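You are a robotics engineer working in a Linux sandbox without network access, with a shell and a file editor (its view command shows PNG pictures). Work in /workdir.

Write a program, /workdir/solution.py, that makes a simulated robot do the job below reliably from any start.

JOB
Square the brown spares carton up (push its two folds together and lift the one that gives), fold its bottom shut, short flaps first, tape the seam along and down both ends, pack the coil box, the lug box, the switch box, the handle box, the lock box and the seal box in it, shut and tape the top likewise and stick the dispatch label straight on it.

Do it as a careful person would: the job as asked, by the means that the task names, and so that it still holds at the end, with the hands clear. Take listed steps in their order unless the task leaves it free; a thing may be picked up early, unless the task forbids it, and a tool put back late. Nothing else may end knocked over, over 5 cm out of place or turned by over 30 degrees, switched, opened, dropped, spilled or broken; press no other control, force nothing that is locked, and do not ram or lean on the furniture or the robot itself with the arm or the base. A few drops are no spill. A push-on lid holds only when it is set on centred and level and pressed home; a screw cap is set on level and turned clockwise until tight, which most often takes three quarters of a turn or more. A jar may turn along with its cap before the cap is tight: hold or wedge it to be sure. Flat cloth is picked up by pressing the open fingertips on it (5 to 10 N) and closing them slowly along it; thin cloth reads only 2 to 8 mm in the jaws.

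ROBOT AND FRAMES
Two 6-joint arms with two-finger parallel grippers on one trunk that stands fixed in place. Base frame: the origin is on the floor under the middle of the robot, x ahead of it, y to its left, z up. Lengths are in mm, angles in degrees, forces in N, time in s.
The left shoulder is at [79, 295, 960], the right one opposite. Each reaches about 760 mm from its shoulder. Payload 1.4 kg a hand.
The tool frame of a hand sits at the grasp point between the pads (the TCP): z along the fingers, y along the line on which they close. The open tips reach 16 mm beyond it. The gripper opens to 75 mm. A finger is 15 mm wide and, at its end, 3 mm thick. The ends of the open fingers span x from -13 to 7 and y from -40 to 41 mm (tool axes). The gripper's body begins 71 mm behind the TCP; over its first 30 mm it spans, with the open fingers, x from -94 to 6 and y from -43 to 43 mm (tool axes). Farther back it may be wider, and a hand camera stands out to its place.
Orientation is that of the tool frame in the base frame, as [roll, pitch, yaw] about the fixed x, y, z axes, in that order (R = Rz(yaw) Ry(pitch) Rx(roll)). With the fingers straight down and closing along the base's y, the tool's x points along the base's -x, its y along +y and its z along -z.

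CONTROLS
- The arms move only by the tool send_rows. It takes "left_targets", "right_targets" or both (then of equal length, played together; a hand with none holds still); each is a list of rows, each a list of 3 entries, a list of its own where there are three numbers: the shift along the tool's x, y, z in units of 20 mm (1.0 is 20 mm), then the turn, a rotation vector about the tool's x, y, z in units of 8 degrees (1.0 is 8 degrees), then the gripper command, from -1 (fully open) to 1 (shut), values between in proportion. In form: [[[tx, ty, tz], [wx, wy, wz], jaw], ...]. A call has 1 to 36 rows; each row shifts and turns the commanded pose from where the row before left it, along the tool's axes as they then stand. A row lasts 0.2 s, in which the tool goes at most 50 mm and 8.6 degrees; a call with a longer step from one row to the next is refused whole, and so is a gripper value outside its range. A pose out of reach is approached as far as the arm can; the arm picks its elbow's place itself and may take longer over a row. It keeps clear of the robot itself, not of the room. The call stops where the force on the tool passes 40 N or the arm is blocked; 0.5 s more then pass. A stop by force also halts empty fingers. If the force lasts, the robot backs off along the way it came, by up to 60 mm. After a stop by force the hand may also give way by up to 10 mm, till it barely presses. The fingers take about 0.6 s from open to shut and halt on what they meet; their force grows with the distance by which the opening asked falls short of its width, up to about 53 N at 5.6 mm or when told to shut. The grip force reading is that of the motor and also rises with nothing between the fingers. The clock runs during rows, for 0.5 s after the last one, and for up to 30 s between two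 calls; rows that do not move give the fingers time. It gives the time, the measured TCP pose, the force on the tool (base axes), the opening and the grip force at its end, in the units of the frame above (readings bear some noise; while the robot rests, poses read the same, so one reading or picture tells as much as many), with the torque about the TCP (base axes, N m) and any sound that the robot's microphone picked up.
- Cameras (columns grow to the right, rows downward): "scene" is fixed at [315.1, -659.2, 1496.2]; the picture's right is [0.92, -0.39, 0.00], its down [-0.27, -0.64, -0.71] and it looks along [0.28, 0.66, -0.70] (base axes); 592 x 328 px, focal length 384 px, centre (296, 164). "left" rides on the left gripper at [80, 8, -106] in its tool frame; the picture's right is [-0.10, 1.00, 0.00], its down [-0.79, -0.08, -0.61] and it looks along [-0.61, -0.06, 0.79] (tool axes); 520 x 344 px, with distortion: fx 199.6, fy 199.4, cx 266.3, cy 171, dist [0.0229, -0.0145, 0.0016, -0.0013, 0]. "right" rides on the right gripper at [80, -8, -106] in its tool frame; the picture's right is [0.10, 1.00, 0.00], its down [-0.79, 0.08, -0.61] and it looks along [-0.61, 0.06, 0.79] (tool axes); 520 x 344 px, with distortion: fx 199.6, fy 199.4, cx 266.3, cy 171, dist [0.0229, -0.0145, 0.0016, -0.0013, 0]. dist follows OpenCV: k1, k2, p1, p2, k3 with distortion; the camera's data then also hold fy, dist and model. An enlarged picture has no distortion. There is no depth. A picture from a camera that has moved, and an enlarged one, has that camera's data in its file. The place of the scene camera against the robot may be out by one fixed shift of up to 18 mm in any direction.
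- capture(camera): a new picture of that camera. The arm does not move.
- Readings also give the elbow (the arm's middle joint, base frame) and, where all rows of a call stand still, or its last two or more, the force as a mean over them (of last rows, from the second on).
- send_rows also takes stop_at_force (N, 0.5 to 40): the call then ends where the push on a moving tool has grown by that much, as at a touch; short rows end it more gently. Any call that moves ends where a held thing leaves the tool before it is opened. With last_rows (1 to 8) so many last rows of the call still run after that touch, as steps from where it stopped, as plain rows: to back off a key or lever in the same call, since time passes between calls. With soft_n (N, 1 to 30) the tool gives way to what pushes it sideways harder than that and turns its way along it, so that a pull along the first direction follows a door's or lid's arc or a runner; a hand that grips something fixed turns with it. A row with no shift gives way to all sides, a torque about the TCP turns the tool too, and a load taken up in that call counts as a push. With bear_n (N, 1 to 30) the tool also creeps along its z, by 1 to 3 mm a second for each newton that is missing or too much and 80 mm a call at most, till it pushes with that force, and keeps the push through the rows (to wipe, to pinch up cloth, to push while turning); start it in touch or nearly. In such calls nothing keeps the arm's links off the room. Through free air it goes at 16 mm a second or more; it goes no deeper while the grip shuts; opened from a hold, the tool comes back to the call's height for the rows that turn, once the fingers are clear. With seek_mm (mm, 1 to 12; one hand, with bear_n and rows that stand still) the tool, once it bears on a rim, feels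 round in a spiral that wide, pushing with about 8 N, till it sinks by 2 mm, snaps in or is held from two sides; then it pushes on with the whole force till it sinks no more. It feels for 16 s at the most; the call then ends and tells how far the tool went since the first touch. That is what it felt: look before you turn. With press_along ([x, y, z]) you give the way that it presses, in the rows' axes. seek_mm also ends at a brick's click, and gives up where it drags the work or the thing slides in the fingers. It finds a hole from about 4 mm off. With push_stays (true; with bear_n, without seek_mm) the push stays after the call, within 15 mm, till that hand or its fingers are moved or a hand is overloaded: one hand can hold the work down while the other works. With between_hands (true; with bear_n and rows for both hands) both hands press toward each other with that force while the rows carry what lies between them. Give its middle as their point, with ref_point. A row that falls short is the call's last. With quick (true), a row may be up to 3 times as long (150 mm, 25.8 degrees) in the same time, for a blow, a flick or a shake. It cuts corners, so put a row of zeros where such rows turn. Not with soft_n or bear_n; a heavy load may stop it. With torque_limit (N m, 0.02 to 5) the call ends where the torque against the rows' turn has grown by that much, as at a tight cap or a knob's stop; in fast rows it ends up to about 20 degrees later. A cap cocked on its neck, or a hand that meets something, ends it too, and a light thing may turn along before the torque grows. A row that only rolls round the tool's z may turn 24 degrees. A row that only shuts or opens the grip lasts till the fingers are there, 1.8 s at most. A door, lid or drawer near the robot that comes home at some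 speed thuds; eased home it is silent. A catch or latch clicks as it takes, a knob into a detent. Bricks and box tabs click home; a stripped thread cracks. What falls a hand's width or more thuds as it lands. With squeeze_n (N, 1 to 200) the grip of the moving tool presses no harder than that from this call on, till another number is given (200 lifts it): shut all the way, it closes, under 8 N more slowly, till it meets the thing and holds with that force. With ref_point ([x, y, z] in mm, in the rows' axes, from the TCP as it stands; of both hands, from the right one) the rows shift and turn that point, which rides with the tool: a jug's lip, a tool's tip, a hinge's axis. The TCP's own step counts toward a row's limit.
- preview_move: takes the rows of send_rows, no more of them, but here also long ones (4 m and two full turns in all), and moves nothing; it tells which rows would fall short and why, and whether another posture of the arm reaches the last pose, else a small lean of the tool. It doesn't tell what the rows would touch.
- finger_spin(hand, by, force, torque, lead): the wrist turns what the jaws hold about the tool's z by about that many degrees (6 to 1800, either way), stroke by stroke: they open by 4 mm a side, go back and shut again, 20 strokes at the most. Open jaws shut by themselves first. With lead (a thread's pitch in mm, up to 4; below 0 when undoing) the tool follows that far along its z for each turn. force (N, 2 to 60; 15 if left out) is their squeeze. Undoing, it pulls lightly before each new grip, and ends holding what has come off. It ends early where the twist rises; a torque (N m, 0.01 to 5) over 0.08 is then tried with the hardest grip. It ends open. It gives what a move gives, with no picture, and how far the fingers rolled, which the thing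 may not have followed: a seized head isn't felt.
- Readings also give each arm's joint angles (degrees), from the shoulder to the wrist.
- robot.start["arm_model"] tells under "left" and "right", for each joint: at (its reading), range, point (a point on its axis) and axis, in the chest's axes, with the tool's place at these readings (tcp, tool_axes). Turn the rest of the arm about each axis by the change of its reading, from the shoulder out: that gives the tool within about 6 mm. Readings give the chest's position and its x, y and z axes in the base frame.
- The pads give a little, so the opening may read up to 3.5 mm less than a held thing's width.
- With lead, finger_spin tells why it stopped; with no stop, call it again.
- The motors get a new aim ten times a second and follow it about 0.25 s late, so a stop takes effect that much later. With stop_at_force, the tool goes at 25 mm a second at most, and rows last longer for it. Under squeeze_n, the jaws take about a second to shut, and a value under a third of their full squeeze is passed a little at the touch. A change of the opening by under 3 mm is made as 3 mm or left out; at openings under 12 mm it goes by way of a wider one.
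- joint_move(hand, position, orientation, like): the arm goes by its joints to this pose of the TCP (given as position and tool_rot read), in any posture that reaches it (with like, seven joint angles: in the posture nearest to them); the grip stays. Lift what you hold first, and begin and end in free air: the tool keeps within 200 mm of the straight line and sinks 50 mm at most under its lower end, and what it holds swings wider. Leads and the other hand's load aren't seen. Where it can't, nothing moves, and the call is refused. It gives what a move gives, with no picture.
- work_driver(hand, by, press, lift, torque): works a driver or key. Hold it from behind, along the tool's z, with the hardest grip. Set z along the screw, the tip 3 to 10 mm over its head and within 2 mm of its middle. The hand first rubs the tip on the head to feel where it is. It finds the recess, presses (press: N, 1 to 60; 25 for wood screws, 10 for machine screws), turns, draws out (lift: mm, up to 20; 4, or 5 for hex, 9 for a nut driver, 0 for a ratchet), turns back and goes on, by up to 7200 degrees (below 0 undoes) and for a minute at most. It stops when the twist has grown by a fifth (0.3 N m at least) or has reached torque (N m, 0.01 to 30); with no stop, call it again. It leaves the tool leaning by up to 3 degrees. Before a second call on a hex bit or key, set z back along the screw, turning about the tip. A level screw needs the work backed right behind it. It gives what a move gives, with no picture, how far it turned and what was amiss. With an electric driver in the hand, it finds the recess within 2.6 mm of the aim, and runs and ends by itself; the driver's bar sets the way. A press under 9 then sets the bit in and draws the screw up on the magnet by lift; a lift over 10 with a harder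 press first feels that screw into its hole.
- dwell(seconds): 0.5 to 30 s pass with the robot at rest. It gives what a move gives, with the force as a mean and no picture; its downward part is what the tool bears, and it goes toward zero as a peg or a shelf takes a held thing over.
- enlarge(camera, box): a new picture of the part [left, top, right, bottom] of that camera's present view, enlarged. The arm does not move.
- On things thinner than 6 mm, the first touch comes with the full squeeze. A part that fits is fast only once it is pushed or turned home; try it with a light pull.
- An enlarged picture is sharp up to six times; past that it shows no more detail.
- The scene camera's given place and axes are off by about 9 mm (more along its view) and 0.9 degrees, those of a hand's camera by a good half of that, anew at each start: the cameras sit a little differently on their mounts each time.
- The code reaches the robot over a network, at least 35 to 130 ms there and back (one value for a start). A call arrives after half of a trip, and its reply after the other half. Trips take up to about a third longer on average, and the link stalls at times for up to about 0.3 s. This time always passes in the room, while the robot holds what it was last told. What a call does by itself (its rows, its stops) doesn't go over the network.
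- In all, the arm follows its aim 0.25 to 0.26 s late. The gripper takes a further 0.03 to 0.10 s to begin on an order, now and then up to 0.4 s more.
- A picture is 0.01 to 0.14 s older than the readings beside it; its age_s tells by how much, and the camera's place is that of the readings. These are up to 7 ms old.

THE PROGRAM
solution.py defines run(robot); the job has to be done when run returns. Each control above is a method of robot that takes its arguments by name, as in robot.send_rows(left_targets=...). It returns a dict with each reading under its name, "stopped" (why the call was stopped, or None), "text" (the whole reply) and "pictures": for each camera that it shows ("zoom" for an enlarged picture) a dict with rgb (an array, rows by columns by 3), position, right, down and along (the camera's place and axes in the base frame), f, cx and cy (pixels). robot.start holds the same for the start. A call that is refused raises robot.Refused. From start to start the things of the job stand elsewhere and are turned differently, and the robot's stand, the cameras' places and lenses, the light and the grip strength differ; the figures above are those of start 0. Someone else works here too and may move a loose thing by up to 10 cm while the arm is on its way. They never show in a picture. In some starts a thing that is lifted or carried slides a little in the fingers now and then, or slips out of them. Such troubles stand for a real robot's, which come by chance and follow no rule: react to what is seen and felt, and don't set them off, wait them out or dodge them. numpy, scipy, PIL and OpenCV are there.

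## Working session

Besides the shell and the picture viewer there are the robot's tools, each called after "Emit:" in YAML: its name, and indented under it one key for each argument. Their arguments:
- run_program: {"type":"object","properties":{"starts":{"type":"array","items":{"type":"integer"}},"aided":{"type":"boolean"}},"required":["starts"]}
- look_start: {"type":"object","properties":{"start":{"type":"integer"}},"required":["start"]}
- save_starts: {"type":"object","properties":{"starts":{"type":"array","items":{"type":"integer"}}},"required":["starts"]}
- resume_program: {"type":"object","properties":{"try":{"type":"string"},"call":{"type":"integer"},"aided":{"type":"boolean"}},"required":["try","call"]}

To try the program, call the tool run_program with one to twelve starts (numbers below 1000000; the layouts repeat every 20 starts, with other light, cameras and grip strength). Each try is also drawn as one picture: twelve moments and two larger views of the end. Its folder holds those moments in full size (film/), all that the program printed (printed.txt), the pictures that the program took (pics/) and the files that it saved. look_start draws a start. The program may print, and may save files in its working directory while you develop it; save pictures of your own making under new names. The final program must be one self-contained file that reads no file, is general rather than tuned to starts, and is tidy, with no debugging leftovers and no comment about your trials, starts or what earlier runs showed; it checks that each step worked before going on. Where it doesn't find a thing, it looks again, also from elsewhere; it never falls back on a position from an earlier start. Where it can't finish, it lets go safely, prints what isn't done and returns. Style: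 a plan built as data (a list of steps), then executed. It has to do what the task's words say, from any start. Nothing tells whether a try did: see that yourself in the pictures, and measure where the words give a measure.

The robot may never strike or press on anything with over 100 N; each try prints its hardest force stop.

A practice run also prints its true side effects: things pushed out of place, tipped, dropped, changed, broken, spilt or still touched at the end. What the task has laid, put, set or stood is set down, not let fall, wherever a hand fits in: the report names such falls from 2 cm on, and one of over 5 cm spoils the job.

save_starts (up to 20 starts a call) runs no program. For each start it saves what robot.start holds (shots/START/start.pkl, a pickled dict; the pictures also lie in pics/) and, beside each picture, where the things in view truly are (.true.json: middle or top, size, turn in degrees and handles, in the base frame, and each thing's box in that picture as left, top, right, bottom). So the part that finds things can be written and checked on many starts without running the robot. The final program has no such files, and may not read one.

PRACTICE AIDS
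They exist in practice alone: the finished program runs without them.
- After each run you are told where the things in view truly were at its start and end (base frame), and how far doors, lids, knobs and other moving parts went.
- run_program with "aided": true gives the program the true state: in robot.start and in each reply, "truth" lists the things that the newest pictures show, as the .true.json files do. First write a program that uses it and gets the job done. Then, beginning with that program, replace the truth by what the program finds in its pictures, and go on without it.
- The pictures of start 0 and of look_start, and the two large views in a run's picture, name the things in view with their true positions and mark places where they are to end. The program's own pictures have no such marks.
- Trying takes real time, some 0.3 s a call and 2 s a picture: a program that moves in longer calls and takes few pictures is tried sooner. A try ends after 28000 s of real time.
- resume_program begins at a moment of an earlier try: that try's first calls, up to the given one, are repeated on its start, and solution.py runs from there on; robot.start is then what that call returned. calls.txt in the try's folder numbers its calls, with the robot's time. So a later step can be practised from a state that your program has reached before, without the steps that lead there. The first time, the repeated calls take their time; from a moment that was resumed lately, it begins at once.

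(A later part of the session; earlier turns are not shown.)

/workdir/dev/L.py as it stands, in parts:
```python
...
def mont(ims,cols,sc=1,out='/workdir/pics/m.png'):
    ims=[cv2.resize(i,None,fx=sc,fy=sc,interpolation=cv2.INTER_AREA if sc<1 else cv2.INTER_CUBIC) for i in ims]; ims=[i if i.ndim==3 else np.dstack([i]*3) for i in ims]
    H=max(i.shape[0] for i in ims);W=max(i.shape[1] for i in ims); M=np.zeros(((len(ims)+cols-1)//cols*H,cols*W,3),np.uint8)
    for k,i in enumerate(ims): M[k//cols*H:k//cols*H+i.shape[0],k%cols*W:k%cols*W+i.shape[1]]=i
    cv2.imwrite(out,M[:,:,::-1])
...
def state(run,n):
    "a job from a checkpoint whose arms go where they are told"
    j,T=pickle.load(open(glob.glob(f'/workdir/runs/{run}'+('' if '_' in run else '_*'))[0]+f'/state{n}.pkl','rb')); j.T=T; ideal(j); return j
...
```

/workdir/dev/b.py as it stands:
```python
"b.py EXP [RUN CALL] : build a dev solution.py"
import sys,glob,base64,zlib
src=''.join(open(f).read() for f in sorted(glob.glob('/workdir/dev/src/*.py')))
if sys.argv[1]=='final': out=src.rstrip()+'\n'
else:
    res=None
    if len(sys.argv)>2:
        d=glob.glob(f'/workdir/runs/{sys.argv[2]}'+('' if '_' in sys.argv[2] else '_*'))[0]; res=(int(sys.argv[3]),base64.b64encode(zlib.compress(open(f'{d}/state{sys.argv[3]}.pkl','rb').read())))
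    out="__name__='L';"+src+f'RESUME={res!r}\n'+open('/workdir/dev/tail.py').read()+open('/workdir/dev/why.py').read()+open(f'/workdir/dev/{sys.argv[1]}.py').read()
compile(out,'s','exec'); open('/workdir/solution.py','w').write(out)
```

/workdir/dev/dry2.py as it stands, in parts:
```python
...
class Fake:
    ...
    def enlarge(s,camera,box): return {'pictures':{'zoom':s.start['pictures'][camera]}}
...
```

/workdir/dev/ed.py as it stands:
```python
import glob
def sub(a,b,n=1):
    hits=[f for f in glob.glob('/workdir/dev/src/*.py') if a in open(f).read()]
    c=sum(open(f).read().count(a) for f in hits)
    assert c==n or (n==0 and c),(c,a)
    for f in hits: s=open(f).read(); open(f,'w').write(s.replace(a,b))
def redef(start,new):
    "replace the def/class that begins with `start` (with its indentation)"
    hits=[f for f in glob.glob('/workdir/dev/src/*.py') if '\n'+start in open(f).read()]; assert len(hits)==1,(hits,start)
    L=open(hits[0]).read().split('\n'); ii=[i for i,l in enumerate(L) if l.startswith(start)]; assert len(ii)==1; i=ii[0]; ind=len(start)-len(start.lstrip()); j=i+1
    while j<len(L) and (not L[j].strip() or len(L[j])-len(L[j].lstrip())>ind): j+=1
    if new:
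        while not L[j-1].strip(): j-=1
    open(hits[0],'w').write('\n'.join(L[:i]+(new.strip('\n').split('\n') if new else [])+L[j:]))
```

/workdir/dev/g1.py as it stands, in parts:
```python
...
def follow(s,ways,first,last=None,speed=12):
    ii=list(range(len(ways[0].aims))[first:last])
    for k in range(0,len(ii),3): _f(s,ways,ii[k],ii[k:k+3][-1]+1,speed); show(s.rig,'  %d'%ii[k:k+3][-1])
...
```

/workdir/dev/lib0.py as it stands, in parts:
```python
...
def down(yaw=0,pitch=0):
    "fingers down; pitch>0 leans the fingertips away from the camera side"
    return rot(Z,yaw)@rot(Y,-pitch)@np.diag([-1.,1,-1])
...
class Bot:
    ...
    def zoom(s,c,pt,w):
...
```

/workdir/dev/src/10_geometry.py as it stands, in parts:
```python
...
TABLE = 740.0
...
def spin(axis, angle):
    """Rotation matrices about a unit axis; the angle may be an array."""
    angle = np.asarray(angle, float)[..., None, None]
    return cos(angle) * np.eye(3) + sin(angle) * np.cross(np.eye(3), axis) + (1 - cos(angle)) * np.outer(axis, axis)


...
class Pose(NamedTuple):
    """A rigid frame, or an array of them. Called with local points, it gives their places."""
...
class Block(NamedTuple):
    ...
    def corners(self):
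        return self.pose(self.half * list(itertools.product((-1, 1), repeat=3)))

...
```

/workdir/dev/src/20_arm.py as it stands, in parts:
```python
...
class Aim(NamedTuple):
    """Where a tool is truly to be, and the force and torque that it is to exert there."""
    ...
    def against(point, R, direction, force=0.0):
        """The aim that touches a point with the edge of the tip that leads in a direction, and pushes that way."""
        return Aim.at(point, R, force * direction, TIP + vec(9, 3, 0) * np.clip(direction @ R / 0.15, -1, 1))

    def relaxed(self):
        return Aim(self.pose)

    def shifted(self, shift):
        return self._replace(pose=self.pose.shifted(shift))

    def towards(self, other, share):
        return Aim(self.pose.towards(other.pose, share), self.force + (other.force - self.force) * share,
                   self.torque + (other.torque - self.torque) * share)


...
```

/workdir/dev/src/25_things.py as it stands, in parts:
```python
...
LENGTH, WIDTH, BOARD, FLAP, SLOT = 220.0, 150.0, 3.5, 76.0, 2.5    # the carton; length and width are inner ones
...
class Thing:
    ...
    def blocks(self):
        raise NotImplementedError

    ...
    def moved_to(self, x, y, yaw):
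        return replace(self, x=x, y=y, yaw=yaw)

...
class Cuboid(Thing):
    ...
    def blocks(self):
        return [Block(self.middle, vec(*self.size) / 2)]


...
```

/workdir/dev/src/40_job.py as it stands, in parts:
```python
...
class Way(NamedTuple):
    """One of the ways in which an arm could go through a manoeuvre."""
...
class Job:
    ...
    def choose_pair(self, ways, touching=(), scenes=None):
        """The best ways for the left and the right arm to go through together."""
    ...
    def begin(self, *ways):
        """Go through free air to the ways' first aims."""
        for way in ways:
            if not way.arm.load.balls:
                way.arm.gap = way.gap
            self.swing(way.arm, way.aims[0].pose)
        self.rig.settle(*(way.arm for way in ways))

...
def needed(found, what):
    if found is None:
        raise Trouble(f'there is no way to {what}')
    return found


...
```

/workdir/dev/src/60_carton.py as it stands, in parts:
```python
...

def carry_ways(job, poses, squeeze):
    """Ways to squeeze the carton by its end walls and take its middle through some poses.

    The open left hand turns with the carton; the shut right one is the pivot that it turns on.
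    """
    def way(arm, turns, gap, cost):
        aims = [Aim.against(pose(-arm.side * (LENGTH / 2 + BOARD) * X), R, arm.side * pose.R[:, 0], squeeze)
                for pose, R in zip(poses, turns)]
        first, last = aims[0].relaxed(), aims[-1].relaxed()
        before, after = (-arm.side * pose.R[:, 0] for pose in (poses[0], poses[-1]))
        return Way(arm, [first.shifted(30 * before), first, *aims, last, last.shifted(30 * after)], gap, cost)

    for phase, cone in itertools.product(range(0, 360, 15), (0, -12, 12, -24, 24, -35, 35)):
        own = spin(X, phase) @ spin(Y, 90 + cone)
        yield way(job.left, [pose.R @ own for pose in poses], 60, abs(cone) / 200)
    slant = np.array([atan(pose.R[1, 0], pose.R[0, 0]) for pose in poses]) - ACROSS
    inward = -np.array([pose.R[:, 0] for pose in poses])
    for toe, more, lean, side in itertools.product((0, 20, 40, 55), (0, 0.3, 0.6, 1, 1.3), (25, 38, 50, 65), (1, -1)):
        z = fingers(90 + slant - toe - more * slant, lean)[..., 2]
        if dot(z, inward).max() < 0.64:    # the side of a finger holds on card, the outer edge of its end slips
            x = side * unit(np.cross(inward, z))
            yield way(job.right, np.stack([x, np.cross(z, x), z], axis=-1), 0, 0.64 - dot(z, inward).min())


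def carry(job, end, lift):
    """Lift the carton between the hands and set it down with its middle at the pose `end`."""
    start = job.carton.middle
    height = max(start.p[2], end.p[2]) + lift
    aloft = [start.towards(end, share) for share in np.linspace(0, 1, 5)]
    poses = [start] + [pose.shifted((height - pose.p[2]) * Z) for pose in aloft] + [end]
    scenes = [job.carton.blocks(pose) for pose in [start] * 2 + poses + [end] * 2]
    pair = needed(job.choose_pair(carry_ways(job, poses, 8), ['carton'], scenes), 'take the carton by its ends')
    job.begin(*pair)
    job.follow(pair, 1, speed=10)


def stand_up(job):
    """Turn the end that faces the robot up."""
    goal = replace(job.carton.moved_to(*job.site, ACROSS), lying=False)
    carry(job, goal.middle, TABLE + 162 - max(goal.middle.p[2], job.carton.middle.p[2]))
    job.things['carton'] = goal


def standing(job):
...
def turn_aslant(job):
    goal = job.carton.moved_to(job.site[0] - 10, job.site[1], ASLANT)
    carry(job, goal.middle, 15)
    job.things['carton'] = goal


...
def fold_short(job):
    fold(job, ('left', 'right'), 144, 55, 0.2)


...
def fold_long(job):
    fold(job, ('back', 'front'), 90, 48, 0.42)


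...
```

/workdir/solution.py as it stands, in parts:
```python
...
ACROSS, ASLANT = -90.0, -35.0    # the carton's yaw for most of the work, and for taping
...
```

```bash
cd /workdir; for r in 019 020 021 022 023 024 025; do echo "--- $r"; head -c 1500 runs/${r}_*/printed.txt; done; ls runs/023_*
```

```text
--- 019
 t321.7 l (447,88,918) e (34,-16,57) (-6,-9,0) F (-2,4,17) g 0.0 fb=1 lb=88 lt=1 lw=87 rb=87 c(389,-35,866) -93 90
10 t327.5 r (410,-31,988) e (-7,-1,-6) (-1,2,1) F (-1,0,-1) g 0.0 fb=1 lb=88 lt=1 lw=87 rb=87 c(420,-65,871) -80 92
30 t328.8 r (424,-33,975) e (-2,2,2) (1,0,0) F (0,0,0) g 0.0 fb=2 lb=88 lt=1 lw=87 rb=87 c(430,-63,880) -80 95
50 t330.2 r (429,-36,949) e (-1,3,3) (0,0,0) F (-1,-1,0) g 0.0 fb=1 lb=88 lt=1 lw=87 rb=87 c(435,-62,885) -80 97
70 t331.5 r (425,-38,924) e (-1,3,8) (1,0,0) F (-1,0,1) g 0.0 fb=1 lb=88 lt=1 lw=87 rb=87 c(439,-59,872) -83 92
90 t332.9 r (420,-36,902) e (4,4,12) (1,-2,0) F (-2,-1,2) g 0.0 fb=4 lb=88 lt=1 lw=87 rb=87 c(443,-61,870) -81 91
100 t334.6 r (408,-38,884) e (20,14,30) (4,-6,1) F (-3,-2,6) g 0.0 fb=8 lb=88 lt=1 lw=87 rb=87 c(443,-61,866) -81 90
 t351.3 r (438,-22,1014) e (1,0,-6) (0,1,0) F (1,0,0) g 0.0 fb=1 lb=87 lt=1 lw=87 rb=87 c(438,-62,866) -81 90
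10 t357.0 r (492,-22,963) e (3,-2,-3) (0,0,0) F (1,0,0) g 0.0 lb=87 lt=1 lw=87 rb=87 c(434,-62,866) -83 90
30 t358.3 r (471,-26,948) e (3,-1,-1) (0,0,0) F (1,1,0) g 0.0 lb=87 lt=1 lw=87 rb=87 c(421,-64,866) -83 84
50 t359.7 r (459,-29,931) e (4,2,2) (1,0,0) F (3,0,1) g 0.0 lb=95 lt=1 lw=87 rb=87 c(412,-65,865) -83 80
70 t360.8 r (454,-35,912) e (3,1,3) (1,0,0) F (1,-1,1) g 0.0 lb=105 lt=1 lw=87 rb=87 c(405,-66,864) -83 77
90 t362.0 r (466,-36,912) e (9,4,20) (1,-2,0) F (0,0,8) g 0.0 lb=103 lt=1 lw=87 rb=87 c(411,-65,864) -84 80
100 t363.4 r (473,-42,907) e (19,11,44) (3,-6,0) F (0,1,14--- 020
 t320.3 l (463,68,931) e (1,2,4) (0,0,0) F (0,0,1) g 0.0 fb=1 lb=88 lt=1 lw=87 rb=87 c(384,-35,866) -93 90
 t322.6 l (435,87,884) e (12,-5,11) (-2,-3,-1) F (0,0,1) g 0.0 lb=143 lt=1 lw=87 rb=87 c(380,25,898) -96 88
10 t328.3 r (414,-28,996) e (-3,2,2) (0,0,0) F (1,0,0) g 0.0 fb=-2 ft=1 lb=141 lt=1 lw=87 rb=88 c(378,36,901) -98 87
30 t329.7 r (429,-31,982) e (2,5,9) (1,-1,0) F (-1,0,0) g 0.0 fb=-1 ft=1 lb=142 lt=1 lw=88 rb=99 c(377,30,900) -98 87
50 t331.0 r (434,-35,961) e (5,4,16) (2,-3,0) F (-1,0,3) g 0.0 fb=-1 lb=144 lt=1 lw=89 rb=104 c(379,18,896) -96 89
70 t332.4 r (443,-34,958) e (17,6,41) (4,-6,0) F (-3,-5,11) g 0.0 fb=-2 lb=143 lt=1 lw=87 rb=103 c(383,17,896) -93 90
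90 t333.7 r (423,-36,899) e (7,3,9) (1,-2,0) F (-1,0,2) g 0.0 fb=-1 lb=143 lt=1 lw=87 rb=108 c(365,19,867) -103 90
100 t335.5 r (402,-43,870) e (15,8,17) (2,-4,0) F (1,0,3) g 0.0 fb=-1 lb=143 lt=1 lw=91 rb=131 c(358,21,866) -106 90
 t352.2 r (437,-22,1014) e (0,1,-6) (0,1,0) F (-1,0,0) g 0.0 fb=-1 ft=1 lb=143 lt=1 lw=90 rb=87 c(358,21,867) -106 90
10 t357.9 r (496,-22,966) e (7,-2,-1) (0,-1,0) F (1,0,1) g 0.0 bb=2 fb=-1 ft=1 lb=139 lt=1 lw=92 rb=87 c(345,41,866) -115 90
30 t359.3 r (477,-25,954) e (9,1,5) (1,-2,0) F (1,0,0) g 0.0 bb=3 fb=-1 ft=2 lb=137 lt=1 lw=92 rb=87 c(338,55,866) -120 90
50 t360.6 r (476,-23,956) e (21,8,27) (4,-6,0) F (3,0,8) g 0.0 bb=6 fb=-1 ft=2 lb=137 lt=1 lw=91 rb=87 c(338,56,866) -120 90
70 t361.8 r (477,-23,959) e (27,13,49) (6,-8,0) F (4,2,10) g 0.0 bb=7 fb=-1 ft=3 lb=137 lt=1 l--- 021
 t324.6 l (389,-7,968) e (18,-20,41) (-8,-6,-1) F (0,3,8) g 2.4 fb=-1 lb=88 lw=87 rb=87 c(388,-35,866) -92 90
10 t329.7 r (512,-64,987) e (34,-1,28) (1,-9,-2) F (5,-1,3) g 0.0 bb=17 fb=6 ft=8 lb=88 lw=89 rb=87 c(370,-35,865) -92 87
30 t331.0 r (488,-66,971) e (32,3,30) (3,-9,0) F (5,1,3) g 0.0 bb=39 fb=5 ft=10 lb=88 lw=88 rb=87 c(369,-35,865) -92 88
50 t332.4 r (483,-68,962) e (42,8,41) (4,-12,0) F (4,2,6) g 0.0 bb=44 fb=4 ft=14 lb=88 lw=87 rb=88 c(368,-35,864) -92 89
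70 t333.6 r (481,-68,956) e (44,13,55) (5,-14,0) F (3,1,6) g 0.0 bb=50 bt=1 fb=4 lb=88 lw=87 rb=88 c(368,-35,864) -92 89
90 t334.7 r (488,-70,948) e (44,16,62) (5,-14,1) F (3,2,6) g 0.0 bb=53 bt=1 fb=4 lb=88 lw=87 rb=88 c(368,-35,864) -92 89
95 t336.3 r (491,-72,938) e (63,28,82) (8,-19,1) F (2,1,10) g 0.0 bb=59 bt=1 fb=4 lb=88 lw=87 rb=88 c(368,-35,864) -92 89
10 t341.7 l (417,-6,977) e (-38,3,-15) (2,10,-2) F (-6,1,0) g 35.9 bb=76 fb=8 lb=89 lw=92 rb=88 c(384,-31,870) -98 91
30 t342.9 l (442,-8,980) e (-25,-3,7) (-1,5,-1) F (-4,2,2) g 35.9 bb=90 fb=6 lb=90 lw=92 rb=90 c(409,-35,869) -98 93
50 t344.2 l (440,-7,964) e (-31,-6,16) (-2,6,-1) F (-4,1,3) g 35.9 bb=90 bt=18 fb=8 lb=90 lw=92 rb=90 c(408,-35,866) -98 92
70 t345.6 l (437,-7,948) e (-27,-7,27) (-3,4,-1) F (-4,1,7) g 35.9 bb=90 bt=18 fb=7 lb=90 lw=92 rb=90 c(408,-35,866) -98 92
90 t347.0 l (437,-8,947) e (-14,-9,51) (-4,1,-1) F (-4,3,17) g 35.9 bb=90 bt=18 fb=8 lb=90 lw=92 rb=90 c(408,-35,866) -98 92
95 t348.6 l (436,-7,946) e (3,-21,79) (-9,-5,-1) F (-4,--- 022
bb=53 fb=1 lb=88 lt=1 lw=91 rb=87 c(398,-33,866) -99 90
bb=52 bt=7 fb=1 ft=1 lb=88 lt=1 lw=89 rb=87 c(387,-130,868) -59 90
 t379.9 l (370,-92,977) e (3,9,-2) (1,0,0) F (0,1,1) g 2.4 bb=52 fb=1 ft=1 lb=88 lt=1 lw=89 rb=87 c(387,-130,868) -59 90
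3 t382.4 l (369,-90,975) e (24,-21,46) (-7,-8,-1) F (3,-1,9) g 2.4 bb=52 bt=7 fb=2 ft=1 lb=88 lt=1 lw=89 rb=87 c(386,-129,869) -58 90
20 t383.7 l (386,-80,973) e (20,-18,45) (-7,-8,-1) F (-1,0,7) g 2.7 bb=52 bt=7 fb=17 ft=2 lb=88 lt=1 lw=88 rb=88 c(388,-129,869) -57 90
40 t385.3 l (404,-72,963) e (12,-14,44) (-6,-5,-1) F (0,0,6) g 2.7 bb=52 bt=7 fb=38 ft=2 lb=88 lt=1 lw=87 rb=88 c(391,-130,867) -56 90
60 t386.8 l (432,-59,959) e (21,0,57) (-4,-8,1) F (0,5,15) g 2.7 bb=54 bt=14 fb=48 lb=88 lt=1 lw=88 rb=88 c(413,-122,873) -54 94
75 t388.2 l (457,-54,962) e (39,7,72) (-5,-11,3) F (0,4,17) g 2.7 bb=68 bt=13 fb=52 lb=88 lt=-8 lw=91 rb=88 c(417,-121,892) -63 103
bb=53 fb=32 ft=1 lb=87 lw=88 rb=88 c(383,-114,866) -68 90
 t409.4 l (430,-44,950) e (16,-21,45) (-7,-5,-1) F (-1,1,7) g 75.1 bb=70 fb=52 lb=88 lw=88 rb=88 c(384,-114,866) -68 90
 t410.5 l (428,-44,949) e (14,-22,44) (-7,-5,-1) F (-1,-1,6) g 50.2 bb=53 fb=54 lb=88 lw=88 rb=88 c(392,-110,866) -68 91
 t412.7 l (423,-46,943) e (36,-50,98) (-17,-10,-1) F (-3,4,20) g 35.9 bb=53 fb=61 ft=1 lb=88 lw=88 rb=88 c(391,-110,866) -68 91
12 t424.4 l (423,-47,943) e (25,-39,84) (-14,-7,-1) F (-3,4,18) g 36.2 bb=53 fb=61 ft=1 lb=88 lw=88 rb=88 c(391,-110,866) -68 91
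9 t425.5 l (424,-46,944) e (15,-28--- 023
bb=52 fb=36 ft=1 lb=88 lw=89 rb=87 c(385,-114,866) -68 90
45 t438.8 l (383,-61,932) e (3,-23,32) (-6,-2,-2) F (-2,-1,6) g 0.0 bb=52 fb=37 ft=-1 lb=88 lw=88 rb=88 c(394,-107,866) -68 91
70 t440.1 l (388,-59,930) e (-4,-26,52) (-8,-2,-2) F (-5,3,12) g 0.0 bb=52 fb=37 ft=-4 lb=88 lw=88 rb=88 c(399,-105,866) -68 91
90 t441.3 l (390,-59,929) e (-5,-29,70) (-9,-1,-3) F (-7,4,20) g 0.0 bb=52 fb=37 ft=-5 lb=88 lw=88 rb=88 c(400,-105,866) -68 91
bb=52 fb=36 lb=88 lw=91 rb=87 c(418,-114,866) -66 90
 t461.2 l (454,-24,946) e (22,-26,56) (-8,-8,-1) F (0,0,8) g 59.9 bb=76 fb=62 ft=-2 lb=89 lw=91 rb=88 c(421,-113,866) -66 90
 t463.4 l (448,-21,932) e (50,-51,100) (-16,-14,-1) F (-2,2,22) g 40.5 bb=58 fb=76 ft=-4 lb=88 lw=90 rb=89 c(425,-112,866) -66 91
12 t475.5 l (452,-23,936) e (30,-33,76) (-11,-9,0) F (-4,2,16) g 40.2 bb=58 fb=76 ft=-4 lb=88 lw=91 rb=89 c(425,-111,866) -66 91
9 t476.6 l (452,-23,936) e (18,-23,61) (-9,-6,0) F (-4,2,14) g 40.2 bb=58 fb=76 ft=-4 lb=88 lw=91 rb=89 c(425,-111,866) -66 91
6 t477.8 l (453,-24,938) e (9,-15,45) (-6,-3,0) F (-3,2,11) g 40.2 bb=57 fb=76 ft=-4 lb=88 lw=91 rb=89 c(425,-111,866) -66 91
14 t479.6 l (452,-24,935) e (37,-40,86) (-13,-11,-1) F (-2,1,18) g 40.2 bb=58 fb=76 ft=-5 lb=88 lw=91 rb=89 c(426,-111,866) -66 91
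bb=58 fb=76 ft=-5 lb=88 lw=91 rb=89 c(426,-111,866) -66 91
 t498.6 r (400,-610,768) e (-1,0,2) (0,1,0) F (0,0,2) g 21.9 bb=58 fb=76 lb=88 lw=91 rb=89 c(426,-111,866) -66 91
--- 024
bb=53 fb=44 lb=88 lw=89 rb=87 c(417,-110,866) -66 90
 t510.5 l (454,-10,946) e (21,-22,48) (-7,-7,-1) F (0,0,11) g 74.8 bb=74 fb=66 lb=88 lw=89 rb=88 c(417,-110,866) -66 90
 t513.0 l (452,-6,926) e (64,-55,97) (-17,-17,-1) F (0,2,23) g 74.5 bb=90 fb=90 lb=90 lw=89 rb=90 c(417,-110,866) -66 90
(-80,-3,60) t514.2 l (451,-7,926) e (63,-57,96) (-17,-17,-1) F (-1,0,23) g 61.3 bb=90 fb=90 lb=90 lw=89 rb=90 c(420,-108,866) -66 90
14 t526.3 l (453,-10,930) e (35,-35,69) (-11,-10,-1) F (-1,2,15) g 61.0 bb=90 fb=90 lb=90 lw=89 rb=90 c(421,-108,866) -66 90
10 t527.4 l (454,-11,931) e (23,-24,53) (-8,-7,-1) F (-2,1,11) g 61.0 bb=90 fb=90 lb=90 lw=89 rb=90 c(421,-108,866) -66 90
18 t529.2 l (453,-8,928) e (50,-45,84) (-14,-14,-1) F (0,1,19) g 60.8 bb=90 fb=90 lb=90 lw=89 rb=90 c(421,-108,866) -66 90
bb=90 fb=90 lb=90 lw=89 rb=90 c(421,-108,866) -66 90
(149,-6,0) (-1,-1,-5) bb=90 fb=90 lb=90 lw=89 rb=90 c(421,-108,866) -66 90
(130,-5,0) (-1,-1,-4) bb=90 fb=90 lb=90 lw=89 rb=90 c(421,-108,866) -66 90
(123,-3,-1) (6,2,-4) bb=90 fb=90 lb=90 lw=89 rb=90 c(421,-108,866) -66 90
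  !! 540.3 ['rip']
(122,-4,24) (3,0,-5) bb=90 fb=90 lb=90 lw=89 rb=90 c(421,-108,866) -66 90
  !! 541.7 ['rip']
(122,-4,47) (2,-2,-4) bb=90 fb=90 lb=90 lw=89 rb=90 c(421,-108,866) -66 90
(123,-14,36) (4,2,-3) bb=90 fb=90 lb=90 lw=89 rb=90 c(421,-108,866) -66 90
(121,-49,17) (5,1,-3) bb=90 fb=90 lb=90 lw=89 rb=90 c(421,-108,866) -66 90
(118,-54,20) (7,2,-3) bb=90 fb=90 lb=90 lw=89 rb=90 c(421,-108,866) -66 90
(110,-60,25) --- 025
bb=88 fb=90 lb=89 lw=91 rb=89 c(432,-153,866) -66 90
 t537.9 l (468,-49,927) e (56,-52,92) (-16,-15,-1) F (0,0,16) g 60.5 bb=90 fb=90 lb=90 lw=91 rb=90 c(432,-153,866) -66 90
bb=90 fb=90 lb=90 lw=91 rb=90 c(432,-153,866) -66 90
(137,-2,-2) (-1,0,-5) bb=90 fb=90 lb=90 lw=91 rb=90 c(432,-153,866) -66 90
(119,2,-3) (4,1,-3) bb=90 fb=90 lb=90 lw=91 rb=90 c(432,-153,866) -66 90
(119,1,48) (2,-2,-4) bb=90 fb=90 lb=90 lw=91 rb=90 c(432,-153,866) -66 90
(113,-1,63) (0,-1,-5) bb=90 fb=90 lb=90 lw=91 rb=90 c(432,-153,866) -66 90
(97,4,67) (0,2,-1) bb=90 fb=90 lb=90 lw=91 rb=90 c(432,-153,866) -66 90
(85,5,67) (1,2,0) bb=90 fb=90 lb=90 lw=91 rb=90 c(432,-153,866) -66 90
  !! 553.5 ['rip']
(85,3,65) (0,0,2) bb=90 fb=90 lb=90 lw=91 rb=90 c(432,-153,866) -66 90
  !! 555.2 ['rip']
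(38,9,65) (1,0,3) bb=90 fb=90 lb=90 lw=91 rb=90 c(433,-153,866) -66 90
  !! 556.8 ['rip']
(-4,14,65) (0,-2,4) bb=90 fb=90 lb=90 lw=91 rb=90 c(434,-152,866) -66 90
(-44,21,66) (1,0,3) bb=90 fb=90 lb=90 lw=91 rb=90 c(434,-152,866) -66 90
 t562.3 l (451,-6,975) e (4,-2,-1) (0,0,0) F (0,-1,-1) g 60.5 bb=90 fb=90 lb=90 lw=91 rb=90 c(434,-152,866) -66 90
  !! 566.9 ['snap']
(-90,28,68) (2,-1,1) bb=90 lb=90 lw=91 c(434,-152,866) -66 90
(-143,28,66) (0,-2,2) bb=90 lb=90 lw=91 c(422,-128,885) -66 90
(-149,28,66) (0,0,0) bb=90 lb=90 lw=91 c(420,-124,888) -66 90
  !! 572.1 ['row 3 (row 3: the arm would meet the other arm; short by 3.0 mm and 3.0 degrees)', '']
(-149,19,56) (2,-2,-4) bb=90 lb=90 lw=91 c(431,-150,866) -66 90
 calls.txt
film
film.png
log.pkl
pics
printed.txt
solution.py
```

```bash
cd /workdir/dev; cat > /tmp/x.py <<'EOF'
from ed import *
redef("def carry_ways(", '''
def carry_ways(job, poses, squeeze):
    """Ways to squeeze the carton's end walls between the edges of two fingertips and take it through some poses."""
    for arm, phase, lean, flip in itertools.product(job.arms, range(0, 360, 8), (38, 30, 22), (0, 180)):
        own = spin(X, phase) @ spin(Y, arm.side * lean) @ spin(Z, 90 + flip)
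        aims = [Aim.against(pose(-arm.side * (LENGTH / 2 + BOARD) * X), pose.R @ own, arm.side * pose.R[:, 0], squeeze)
                for pose in poses]
        first, last = aims[0].relaxed(), aims[-1].relaxed()
        before, after = (-arm.side * pose.R[:, 0] for pose in (poses[0], poses[-1]))
        yield Way(arm, [first.shifted(30 * before), first, *aims, last, last.shifted(30 * after)], cost=(38 - lean) / 100)
''')
redef("def carry(", '''
def carry(job, end, squeeze, settle=0):
    """Carry the carton just above the table till its middle has the pose `end`.

    It does the last `settle` degrees of a tilt by itself as it is set down.
    """
    carton = job.carton
    start, turned = carton.middle, end @ Pose(R=spin(X, settle))
    aloft = [start.towards(turned, share) for share in np.linspace(0, 1, 6)]
    lows = [min(block.corners()[:, 2].min() for block in carton.blocks(pose)) for pose in aloft]
    aloft = [pose.shifted((TABLE + 15 - low) * Z) for pose, low in zip(aloft, lows)]
    scenes = [carton.blocks(pose) for pose in [start] * 3 + aloft + [end] * 3]
    ways = carry_ways(job, [start, *aloft, turned], squeeze)
    pair = needed(job.choose_pair(ways, ['carton'], scenes), 'take the carton by its ends')
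    job.begin(*pair)
    job.follow(pair, 1, speed=10)
''')
redef("def stand_up(", '''
def stand_up(job):
    """Turn the end that faces the robot up."""
    goal = replace(job.carton.moved_to(*job.site, ACROSS), lying=False)
    carry(job, goal.middle, 4, settle=12)
    job.things['carton'] = goal
''')
sub("carry(job, goal.middle, 15)","carry(job, goal.middle, 4)")
EOF
python3 /tmp/x.py 2>&1 || (cp /tmp/x.py x_.py; python3 x_.py); cat > t1.py <<'EOF'
from L import *
j=state('036',133); print(j.carton, j.site)
stand_up(j); fold_short(j); turn_aslant(j); fold_long(j)
EOF
time python3 t1.py
```

```text
Traceback (most recent call last):
  File "/tmp/x.py", line 1, in <module>
    from ed import *
ModuleNotFoundError: No module named 'ed'
Carton(x=np.float64(428.9080897380783), y=np.float64(-138.162040306644), yaw=np.float64(-87.25), corner=np.float64(91.5), lying=True, lower=0.0, front=0.0, right=0.0, back=0.0, left=0.0) (np.float64(449.0), -145.0)
   way l cost0.00 margin(13,16,16,20,45,60,67,49,25,31,31,31) q4 =99 table=26 own(46,16,16,16,16,16,16,16,16,16,16,46) sep=225
   way r cost0.08 margin(18,15,15,16,30,48,48,26,6,12,12,8) q4 =99 table=22 own(39,9,9,9,9,9,9,9,9,9,9,39) sep=428
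   way l cost0.08 margin(61,63,58,49,42,39,40) q3 =99 table=176 own(52,30,40,34,15,5,4) sep=193
   way r cost0.08 margin(26,31,36,42,47,51,53) q4 =99 table=176 own(52,30,40,34,15,5,4) sep=196
   way l cost0.00 margin(50,50,50,47,62,59,45,31,16,16,16,15) q6 =99 table=152 own(47,18,18,18,18,18,18,18,18,18,18,47) sep=173
   way r cost0.16 margin(50,48,48,50,57,52,43,29,12,16,16,4) q4 =99 table=149 own(29,0,0,0,0,0,0,0,0,0,0,29) sep=149
   way l cost0.14 margin(20,28,31,31,33,34,34) q3 =99 table=149 own(52,30,38,43,43,37,25) sep=140
   way r cost0.00 margin(42,44,45,46,48,48,48) q5 =99 table=197 own(56,32,41,48,45,34,19) sep=107
real	0m5.883s
user	0m5.859s
sys	0m0.128s
```

```bash
cd /workdir/dev; python3 b.py g1 036 133
```

```text
(no output)
```

Emit:
resume_program:
  try: "036_start0"
  call: 133
  aided: true

```text
start 0: the program ran to its end; ended at 294 s after 28 calls; force stops 0; side effects: none; picture: runs/042_start0/film.png
truly, at the start (base frame, mm): brown spares carton middle [493.0, -65.0, 742.0], turned -75.0 degrees; coil box middle [620.0, 199.0, 759.0], turned -93.0 degrees; brown spares carton inside top [450.0, -76.0, 818.0], turned -75.0 degrees; lug box middle [615.0, 103.0, 757.0], turned 108.0 degrees; switch box middle [524.0, 132.0, 755.0], turned -177.0 degrees; handle box middle [436.0, 208.0, 754.0], turned -80.0 degrees; lock box middle [573.0, 320.0, 753.0], turned -13.0 degrees; seal box middle [492.0, 302.0, 752.0], turned -3.0 degrees; dispatch label middle [725.0, 154.0, 815.0], turned -79.0 degrees; brown spares carton front bottom flap middle [407.0, -88.0, 742.0], turned to 0.0 degrees (shut 90.0, open 0.0); brown spares carton left bottom flap middle [402.0, -53.0, 748.0], turned to 0.0 degrees (shut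 90.0, open 0.0); brown spares carton back bottom flap middle [445.0, -233.0, 751.0], turned to 0.0 degrees (shut 90.0, open 0.0); brown spares carton left wall middle [484.0, -31.0, 748.0], turned to 2.0 degrees (shut 90.0, open 0.0); brown spares carton back wall middle [531.0, -210.0, 751.0], turned to 178.0 degrees (shut 90.0, open 0.0); brown spares carton left top flap middle [567.0, -10.0, 748.0], turned to 0.0 degrees (shut 90.0, open 0.0); brown spares carton front top flap middle [579.0, -43.0, 742.0], turned to 0.0 degrees (shut 90.0, open 0.0)
truly, at the end (base frame, mm): brown spares carton middle [389.0, -141.0, 866.0], turned -95.0 degrees; coil box middle [620.0, 199.0, 759.0], turned -93.0 degrees; brown spares carton inside top [465.0, -148.0, 911.0], turned -95.0 degrees; lug box middle [615.0, 103.0, 757.0], turned 108.0 degrees; switch box middle [400.0, 278.0, 755.0], turned 73.0 degrees; handle box middle [436.0, 208.0, 754.0], turned -80.0 degrees; lock box middle [573.0, 320.0, 753.0], turned -13.0 degrees; seal box middle [492.0, 302.0, 752.0], turned -3.0 degrees; dispatch label middle [725.0, 154.0, 815.0], turned -79.0 degrees; brown spares carton front bottom flap middle [389.0, -141.0, 955.0], turned to 0.0 degrees (shut 90.0, open 0.0); brown spares carton right bottom flap middle [457.0, -219.0, 916.0], turned to 86.2 degrees (shut 90.0, open 0.0); brown spares carton right wall middle [456.0, -257.0, 866.0], turned to 92.0 degrees (shut 90.0, open 0.0); brown spares carton left bottom flap middle [473.0, -72.0, 917.0], turned to 84.2 degrees (shut 90.0, open 0.0); brown spares carton back bottom flap middle [542.0, -150.0, 955.0], turned to 0.0 degrees (shut 90.0, open 0.0); brown spares carton front top flap middle [390.0, -142.0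, 778.0], turned to 2.4 degrees (shut 90.0, open 0.0); brown spares carton back wall middle [542.0, -150.0, 866.0], turned to 88.0 degrees (shut 90.0, open 0.0)
truly, parts that move: brown spares carton front bottom flap turns from 90 (shut) to 0 (open) degrees: 0 at the start, 0 to 0 on the way, 0 at the end; brown spares carton left bottom flap turns from 90 (shut) to 0 (open) degrees: 0 at the start, 0 to 138.7 on the way, 84.2 at the end; brown spares carton back bottom flap turns from 90 (shut) to 0 (open) degrees: 0 at the start, 0 to 0 on the way, 0 at the end; brown spares carton left wall turns from 90 (shut) to 0 (open) degrees: 2 at the start, 2 to 93.9 on the way, 92 at the end; brown spares carton back wall turns from 90 (shut) to 0 (open) degrees: 178 at the start, 86.1 to 178 on the way, 88 at the end; brown spares carton left top flap turns from 90 (shut) to 0 (open) degrees: 0 at the start, 0 to 0 on the way, 0 at the end; brown spares carton front top flap turns from 90 (shut) to 0 (open) degrees: 0 at the start, 0 to 2.4 on the way, 2.4 at the end; brown spares carton right bottom flap turns from 90 (shut) to 0 (open) degrees: -0 at the start, -0 to 142.2 on the way, 86.2 at the end
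EXC Trouble('there is no way to take the carton by its ends')
```

```bash
cd /workdir; dev/lg
```

```text
# /workdir/runs/042_start0
== 5 turn its bottom up 0
  3 #139 l(410,-16,830) e(-2,-3,-5) F(1,3,-1) g0 r(419,-261,831) e(-4,2,-4) F(0,-4,-1) g0 lw=90 c(434,-139,749) -88 0
  6 #140 l(429,-19,907) e(-3,-2,-4) F(-2,4,-1) g0 r(431,-264,913) e(-4,2,2) F(0,-3,0) g0 lw=89 c(387,-143,844) -90 46
  9 #141 l(451,-23,882) e(4,-4,5) F(0,4,0) g0 r(445,-267,884) e(-3,2,5) F(-2,-4,0) g0 lw=93 c(379,-147,867) -93 86
  11 #142 l(448,8,873) e(0,-3,-5) F(1,0,0) g0 r(446,-297,884) e(-2,2,4) F(-2,0,0) g0 lw=93 c(382,-144,866) -95 90
   seen (450,-145,-95) corner 94  (0,0,0,0) | true ft=1 rw=93 c(382,-144,866) -95 90
   ok True cpu 1
CHECKPOINT 148 turn its bottom up t 257.3
== 6 fold the short bottom flaps 0
  3 #152 l(460,-60,958) e(0,10,-1) F(-2,6,3) g0 r(445,-236,959) e(3,-16,0) F(-1,-5,3) g0 lb=51 lw=92 rb=41 c(391,-142,866) -95 90
  6 #153 l(459,-66,894) e(1,1,6) F(0,-1,4) g0 r(442,-228,892) e(2,-5,5) F(0,2,2) g0 lb=138 lw=92 rb=142 c(389,-142,866) -95 90
    wait #154 l(459,-66,893) e(1,1,6) F(-1,-1,2) g0 r(442,-228,892) e(2,-5,5) F(0,2,3) g0 lb=138 lw=92 rb=142 c(389,-142,866) -95 90
   seen (460,-144,-94) corner 94  (0,86,0,126) | true ft=2 lb=84 rb=86 rw=92 c(389,-141,866) -95 90
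   ok True cpu 2
CHECKPOINT 161 fold the short bottom flaps t 293.9
== 7 turn the carton 0
   NO WAY l cost0.00 margin(39,39,39,37,56,62,47,32,16,16,16,15) q6 =99 table=152 own(47,18,18,18,18,18,18,18,18,18,18,47) sep=129
   NO WAY r cost0.16 margin(47,46,46,48,59,53,45,30,12,16,16,4) q4 =99 table=149 own(28,-1,-1,-1,-1,-1,-1,-1,-1,-1,-1,28) sep=412
Traceback (most recent call last):
  File "solution.py", line 1660, in run
    try: experiment(job)
         ~~~~~~~~~~^^^^^
  File "solution.py", line 1708, in experiment
    s.act(job,*s.args); ok=s.done(job,*s.args); report(job); log('   ok',ok,'cpu',round(time.process_time()-t))
    ~~~~~^^^^^^^^^^^^^
  File "solution.py", line 1543, in turn_aslant
    carry(job, goal.middle, 4)
    ~~~~~^^^^^^^^^^^^^^^^^^^^^
  File "solution.py", line 1525, in carry
    pair = needed(job.choose_pair(ways, ['carton'], scenes), 'take the carton by its ends')
  File "solution.py", line 1165, in needed
    raise Trouble(f'there is no way to {what}')
L.Trouble: there is no way to take the carton by its ends
```

```bash
cd /workdir; ls pics | head -50; ls runs/002_start13 runs/002_start13/pics runs/003_start13/pics | head -40; cat shots/0/pics/*scene*.true.json | head -c 3500
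```

```text
all_a.png
all_b.png
m.png
runs/002_start13:
pics

runs/002_start13/pics:
000_left.json
000_left.png
000_right.json
000_right.png
000_scene.json
000_scene.png

runs/003_start13/pics:
000_left.json
000_left.png
000_right.json
000_right.png
000_scene.json
000_scene.png
002_right.json
002_right.png
003_scene.json
003_scene.png
004_zoom.json
004_zoom.png
005_zoom.json
005_zoom.png
006_zoom.json
006_zoom.png
{"time_s": 0.0, "things": [{"name": "brown spares carton", "centre": [493.0, -65.0, 742.0], "size": [220.0, 101.0, 4.0], "yaw": -75.0, "tilt": 0, "foot_top_z": [740.0, 743.0]}, {"name": "coil box", "centre": [620.0, 199.0, 759.0], "size": [52.0, 70.0, 38.0], "yaw": -93.0, "tilt": 0, "foot_top_z": [740.0, 778.0], "box": [262, 119, 289, 143]}, {"name": "brown spares carton inside", "top": [450.0, -76.0, 818.0], "size": [208.0, 138.0], "yaw": -75.0}, {"name": "lug box", "centre": [615.0, 103.0, 757.0], "size": [46.0, 66.0, 34.0], "yaw": 108.0, "tilt": 0, "foot_top_z": [740.0, 774.0], "box": [272, 138, 300, 164]}, {"name": "switch box", "centre": [524.0, 132.0, 755.0], "size": [40.0, 58.0, 30.0], "yaw": -177.0, "tilt": 0, "foot_top_z": [740.0, 770.0], "box": [243, 142, 264, 166]}, {"name": "handle box", "centre": [436.0, 208.0, 754.0], "size": [36.0, 74.0, 28.0], "yaw": -80.0, "tilt": 0, "foot_top_z": [740.0, 768.0]}, {"name": "lock box", "centre": [573.0, 320.0, 753.0], "size": [42.0, 50.0, 26.0], "yaw": -13.0, "tilt": 0, "foot_top_z": [740.0, 766.0], "box": [241, 106, 256, 123]}, {"name": "seal box", "centre": [492.0, 302.0, 752.0], "size": [34.0, 48.0, 24.0], "yaw": -3.0, "tilt": 0, "foot_top_z": [740.0, 764.0], "box": [219, 115, 234, 131]}, {"name": "dispatch label", "centre": [725.0, 154.0, 815.0], "size": [76.0, 114.0, 0.0], "yaw": -79.0, "tilt": 0, "foot_top_z":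 [814.0, 816.0], "box": [291, 103, 337, 129]}, {"name": "brown spares carton front bottom flap", "centre": [407.0, -88.0, 742.0], "handles": [[370.0, -61.0, 742.0]], "moves": "turns", "axis": [-0.25, 0.97, 0.0], "pivot": [444.0, -78.0, 742.0], "now": 0.0, "shut_open": [90.0, 0.0], "box": [203, 206, 259, 266]}, {"name": "brown spares carton left bottom flap", "centre": [402.0, -53.0, 748.0], "handles": [[379.0, -83.0, 749.0]], "moves": "turns", "axis": [0.25, -0.97, 0.03], "pivot": [439.0, -43.0, 748.0], "now": 0.0, "shut_open": [90.0, 0.0], "box": [204, 192, 260, 242]}, {"name": "brown spares carton back bottom flap", "centre": [445.0, -233.0, 751.0], "handles": [[425.0, -275.0, 751.0]], "moves": "turns", "axis": [0.25, -0.97, 0.0], "pivot": [482.0, -223.0, 751.0], "now": 0.0, "shut_open": [90.0, 0.0], "box": [234, 228, 318, 315]}, {"name": "brown spares carton left wall", "centre": [484.0, -31.0, 748.0], "moves": "turns", "axis": [-0.97, -0.25, 0.0], "pivot": [503.0, -104.0, 749.0], "now": 2.0, "shut_open": [90.0, 0.0], "box": [229, 175, 291, 226]}, {"name": "brown spares carton back wall", "centre": [531.0, -210.0, 751.0], "moves": "turns", "axis": [-0.97, -0.25, 0.0], "pivot": [559.0, -317.0, 749.0], "now": 178.0, "shut_open": [90.0, 0.0], "box": [260, 206, 355, 295]}, {"name": "brown spares carton left top flap", "centre": [567.0, -10.0, 748.0], "handles": [[595.0, -2.0, 748.0]], "moves": "turns", "axis": [-0.25, 0.97, -0.03], "pivot": [530.0, -20.0, 748.0], "now": 0.0, "shut_open": [90.0, 0.0], "box": [259, 164, 314, 207]}, {"name": "brown spares carton front top flap", "centre": [579.0, -43.0, 742.0], "handles": [[608.0, -35.0, 742.0]], "moves": "turns", "axis": [0.25, -0.97, 0.0], "pivot": [542.0, -53.0, 742.0], "now": 0.0, "shut_open": [90.0, 0.0], "box": [282, 164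, 315, 207]}]}
```

```bash
cd /workdir/dev; cat > g3.py <<'EOF'
def experiment(job):
    r=job.rig.robot
    r.enlarge(camera='scene',box=[385,55,590,170]); r.enlarge(camera='scene',box=[380,150,585,265])
EOF
python3 b.py g3 042 161
```

```text
(no output)
```

Emit:
resume_program:
  try: "042_start0"
  call: 161
  aided: true

```text
start 0: the program ran to its end; ended at 294 s after 2 calls; force stops 0; side effects: none; picture: runs/043_start0/film.png
truly, at the start (base frame, mm): brown spares carton middle [493.0, -65.0, 742.0], turned -75.0 degrees; coil box middle [620.0, 199.0, 759.0], turned -93.0 degrees; brown spares carton inside top [450.0, -76.0, 818.0], turned -75.0 degrees; lug box middle [615.0, 103.0, 757.0], turned 108.0 degrees; switch box middle [524.0, 132.0, 755.0], turned -177.0 degrees; handle box middle [436.0, 208.0, 754.0], turned -80.0 degrees; lock box middle [573.0, 320.0, 753.0], turned -13.0 degrees; seal box middle [492.0, 302.0, 752.0], turned -3.0 degrees; dispatch label middle [725.0, 154.0, 815.0], turned -79.0 degrees; brown spares carton front bottom flap middle [407.0, -88.0, 742.0], turned to 0.0 degrees (shut 90.0, open 0.0); brown spares carton left bottom flap middle [402.0, -53.0, 748.0], turned to 0.0 degrees (shut 90.0, open 0.0); brown spares carton back bottom flap middle [445.0, -233.0, 751.0], turned to 0.0 degrees (shut 90.0, open 0.0); brown spares carton left wall middle [484.0, -31.0, 748.0], turned to 2.0 degrees (shut 90.0, open 0.0); brown spares carton back wall middle [531.0, -210.0, 751.0], turned to 178.0 degrees (shut 90.0, open 0.0); brown spares carton left top flap middle [567.0, -10.0, 748.0], turned to 0.0 degrees (shut 90.0, open 0.0); brown spares carton front top flap middle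 [579.0, -43.0, 742.0], turned to 0.0 degrees (shut 90.0, open 0.0)
truly, at the end (base frame, mm): brown spares carton middle [389.0, -141.0, 866.0], turned -95.0 degrees; coil box middle [620.0, 199.0, 759.0], turned -93.0 degrees; brown spares carton inside top [465.0, -148.0, 911.0], turned -95.0 degrees; lug box middle [615.0, 103.0, 757.0], turned 108.0 degrees; switch box middle [400.0, 278.0, 755.0], turned 73.0 degrees; handle box middle [436.0, 208.0, 754.0], turned -80.0 degrees; lock box middle [573.0, 320.0, 753.0], turned -13.0 degrees; seal box middle [492.0, 302.0, 752.0], turned -3.0 degrees; dispatch label middle [725.0, 154.0, 815.0], turned -79.0 degrees; brown spares carton front bottom flap middle [389.0, -141.0, 955.0], turned to 0.0 degrees (shut 90.0, open 0.0); brown spares carton right bottom flap middle [457.0, -219.0, 916.0], turned to 86.2 degrees (shut 90.0, open 0.0); brown spares carton right wall middle [456.0, -257.0, 866.0], turned to 92.0 degrees (shut 90.0, open 0.0); brown spares carton left bottom flap middle [473.0, -72.0, 917.0], turned to 84.2 degrees (shut 90.0, open 0.0); brown spares carton back bottom flap middle [542.0, -150.0, 955.0], turned to 0.0 degrees (shut 90.0, open 0.0); brown spares carton front top flap middle [390.0, -142.0, 778.0], turned to 2.4 degrees (shut 90.0, open 0.0); brown spares carton back wall middle [542.0, -150.0, 866.0], turned to 88.0 degrees (shut 90.0, open 0.0)
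truly, parts that move: brown spares carton front bottom flap turns from 90 (shut) to 0 (open) degrees: 0 at the start, 0 to 0 on the way, 0 at the end; brown spares carton left bottom flap turns from 90 (shut) to 0 (open) degrees: 0 at the start, 0 to 138.7 on the way, 84.2 at the end; brown spares carton back bottom flap turns from 90 (shut) to 0 (open) degrees: 0 at the start, 0 to 0 on the way, 0 at the end; brown spares carton left wall turns from 90 (shut) to 0 (open) degrees: 2 at the start, 2 to 93.9 on the way, 92 at the end; brown spares carton back wall turns from 90 (shut) to 0 (open) degrees: 178 at the start, 86.1 to 178 on the way, 88 at the end; brown spares carton left top flap turns from 90 (shut) to 0 (open) degrees: 0 at the start, 0 to 0 on the way, 0 at the end; brown spares carton front top flap turns from 90 (shut) to 0 (open) degrees: 0 at the start, 0 to 2.4 on the way, 2.4 at the end; brown spares carton right bottom flap turns from 90 (shut) to 0 (open) degrees: -0 at the start, -0 to 142.2 on the way, 86.2 at the end
```

```bash
cd /workdir/dev; python3 -c "
from L import *
fs=sorted(glob.glob('/workdir/runs/043*/pics/*zoom.png')); mont([cv2.imread(f)[:,:,::-1] for f in fs],1); print(fs)"
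```

```text
['/workdir/runs/043_start0/pics/201_zoom.png', '/workdir/runs/043_start0/pics/202_zoom.png']
```

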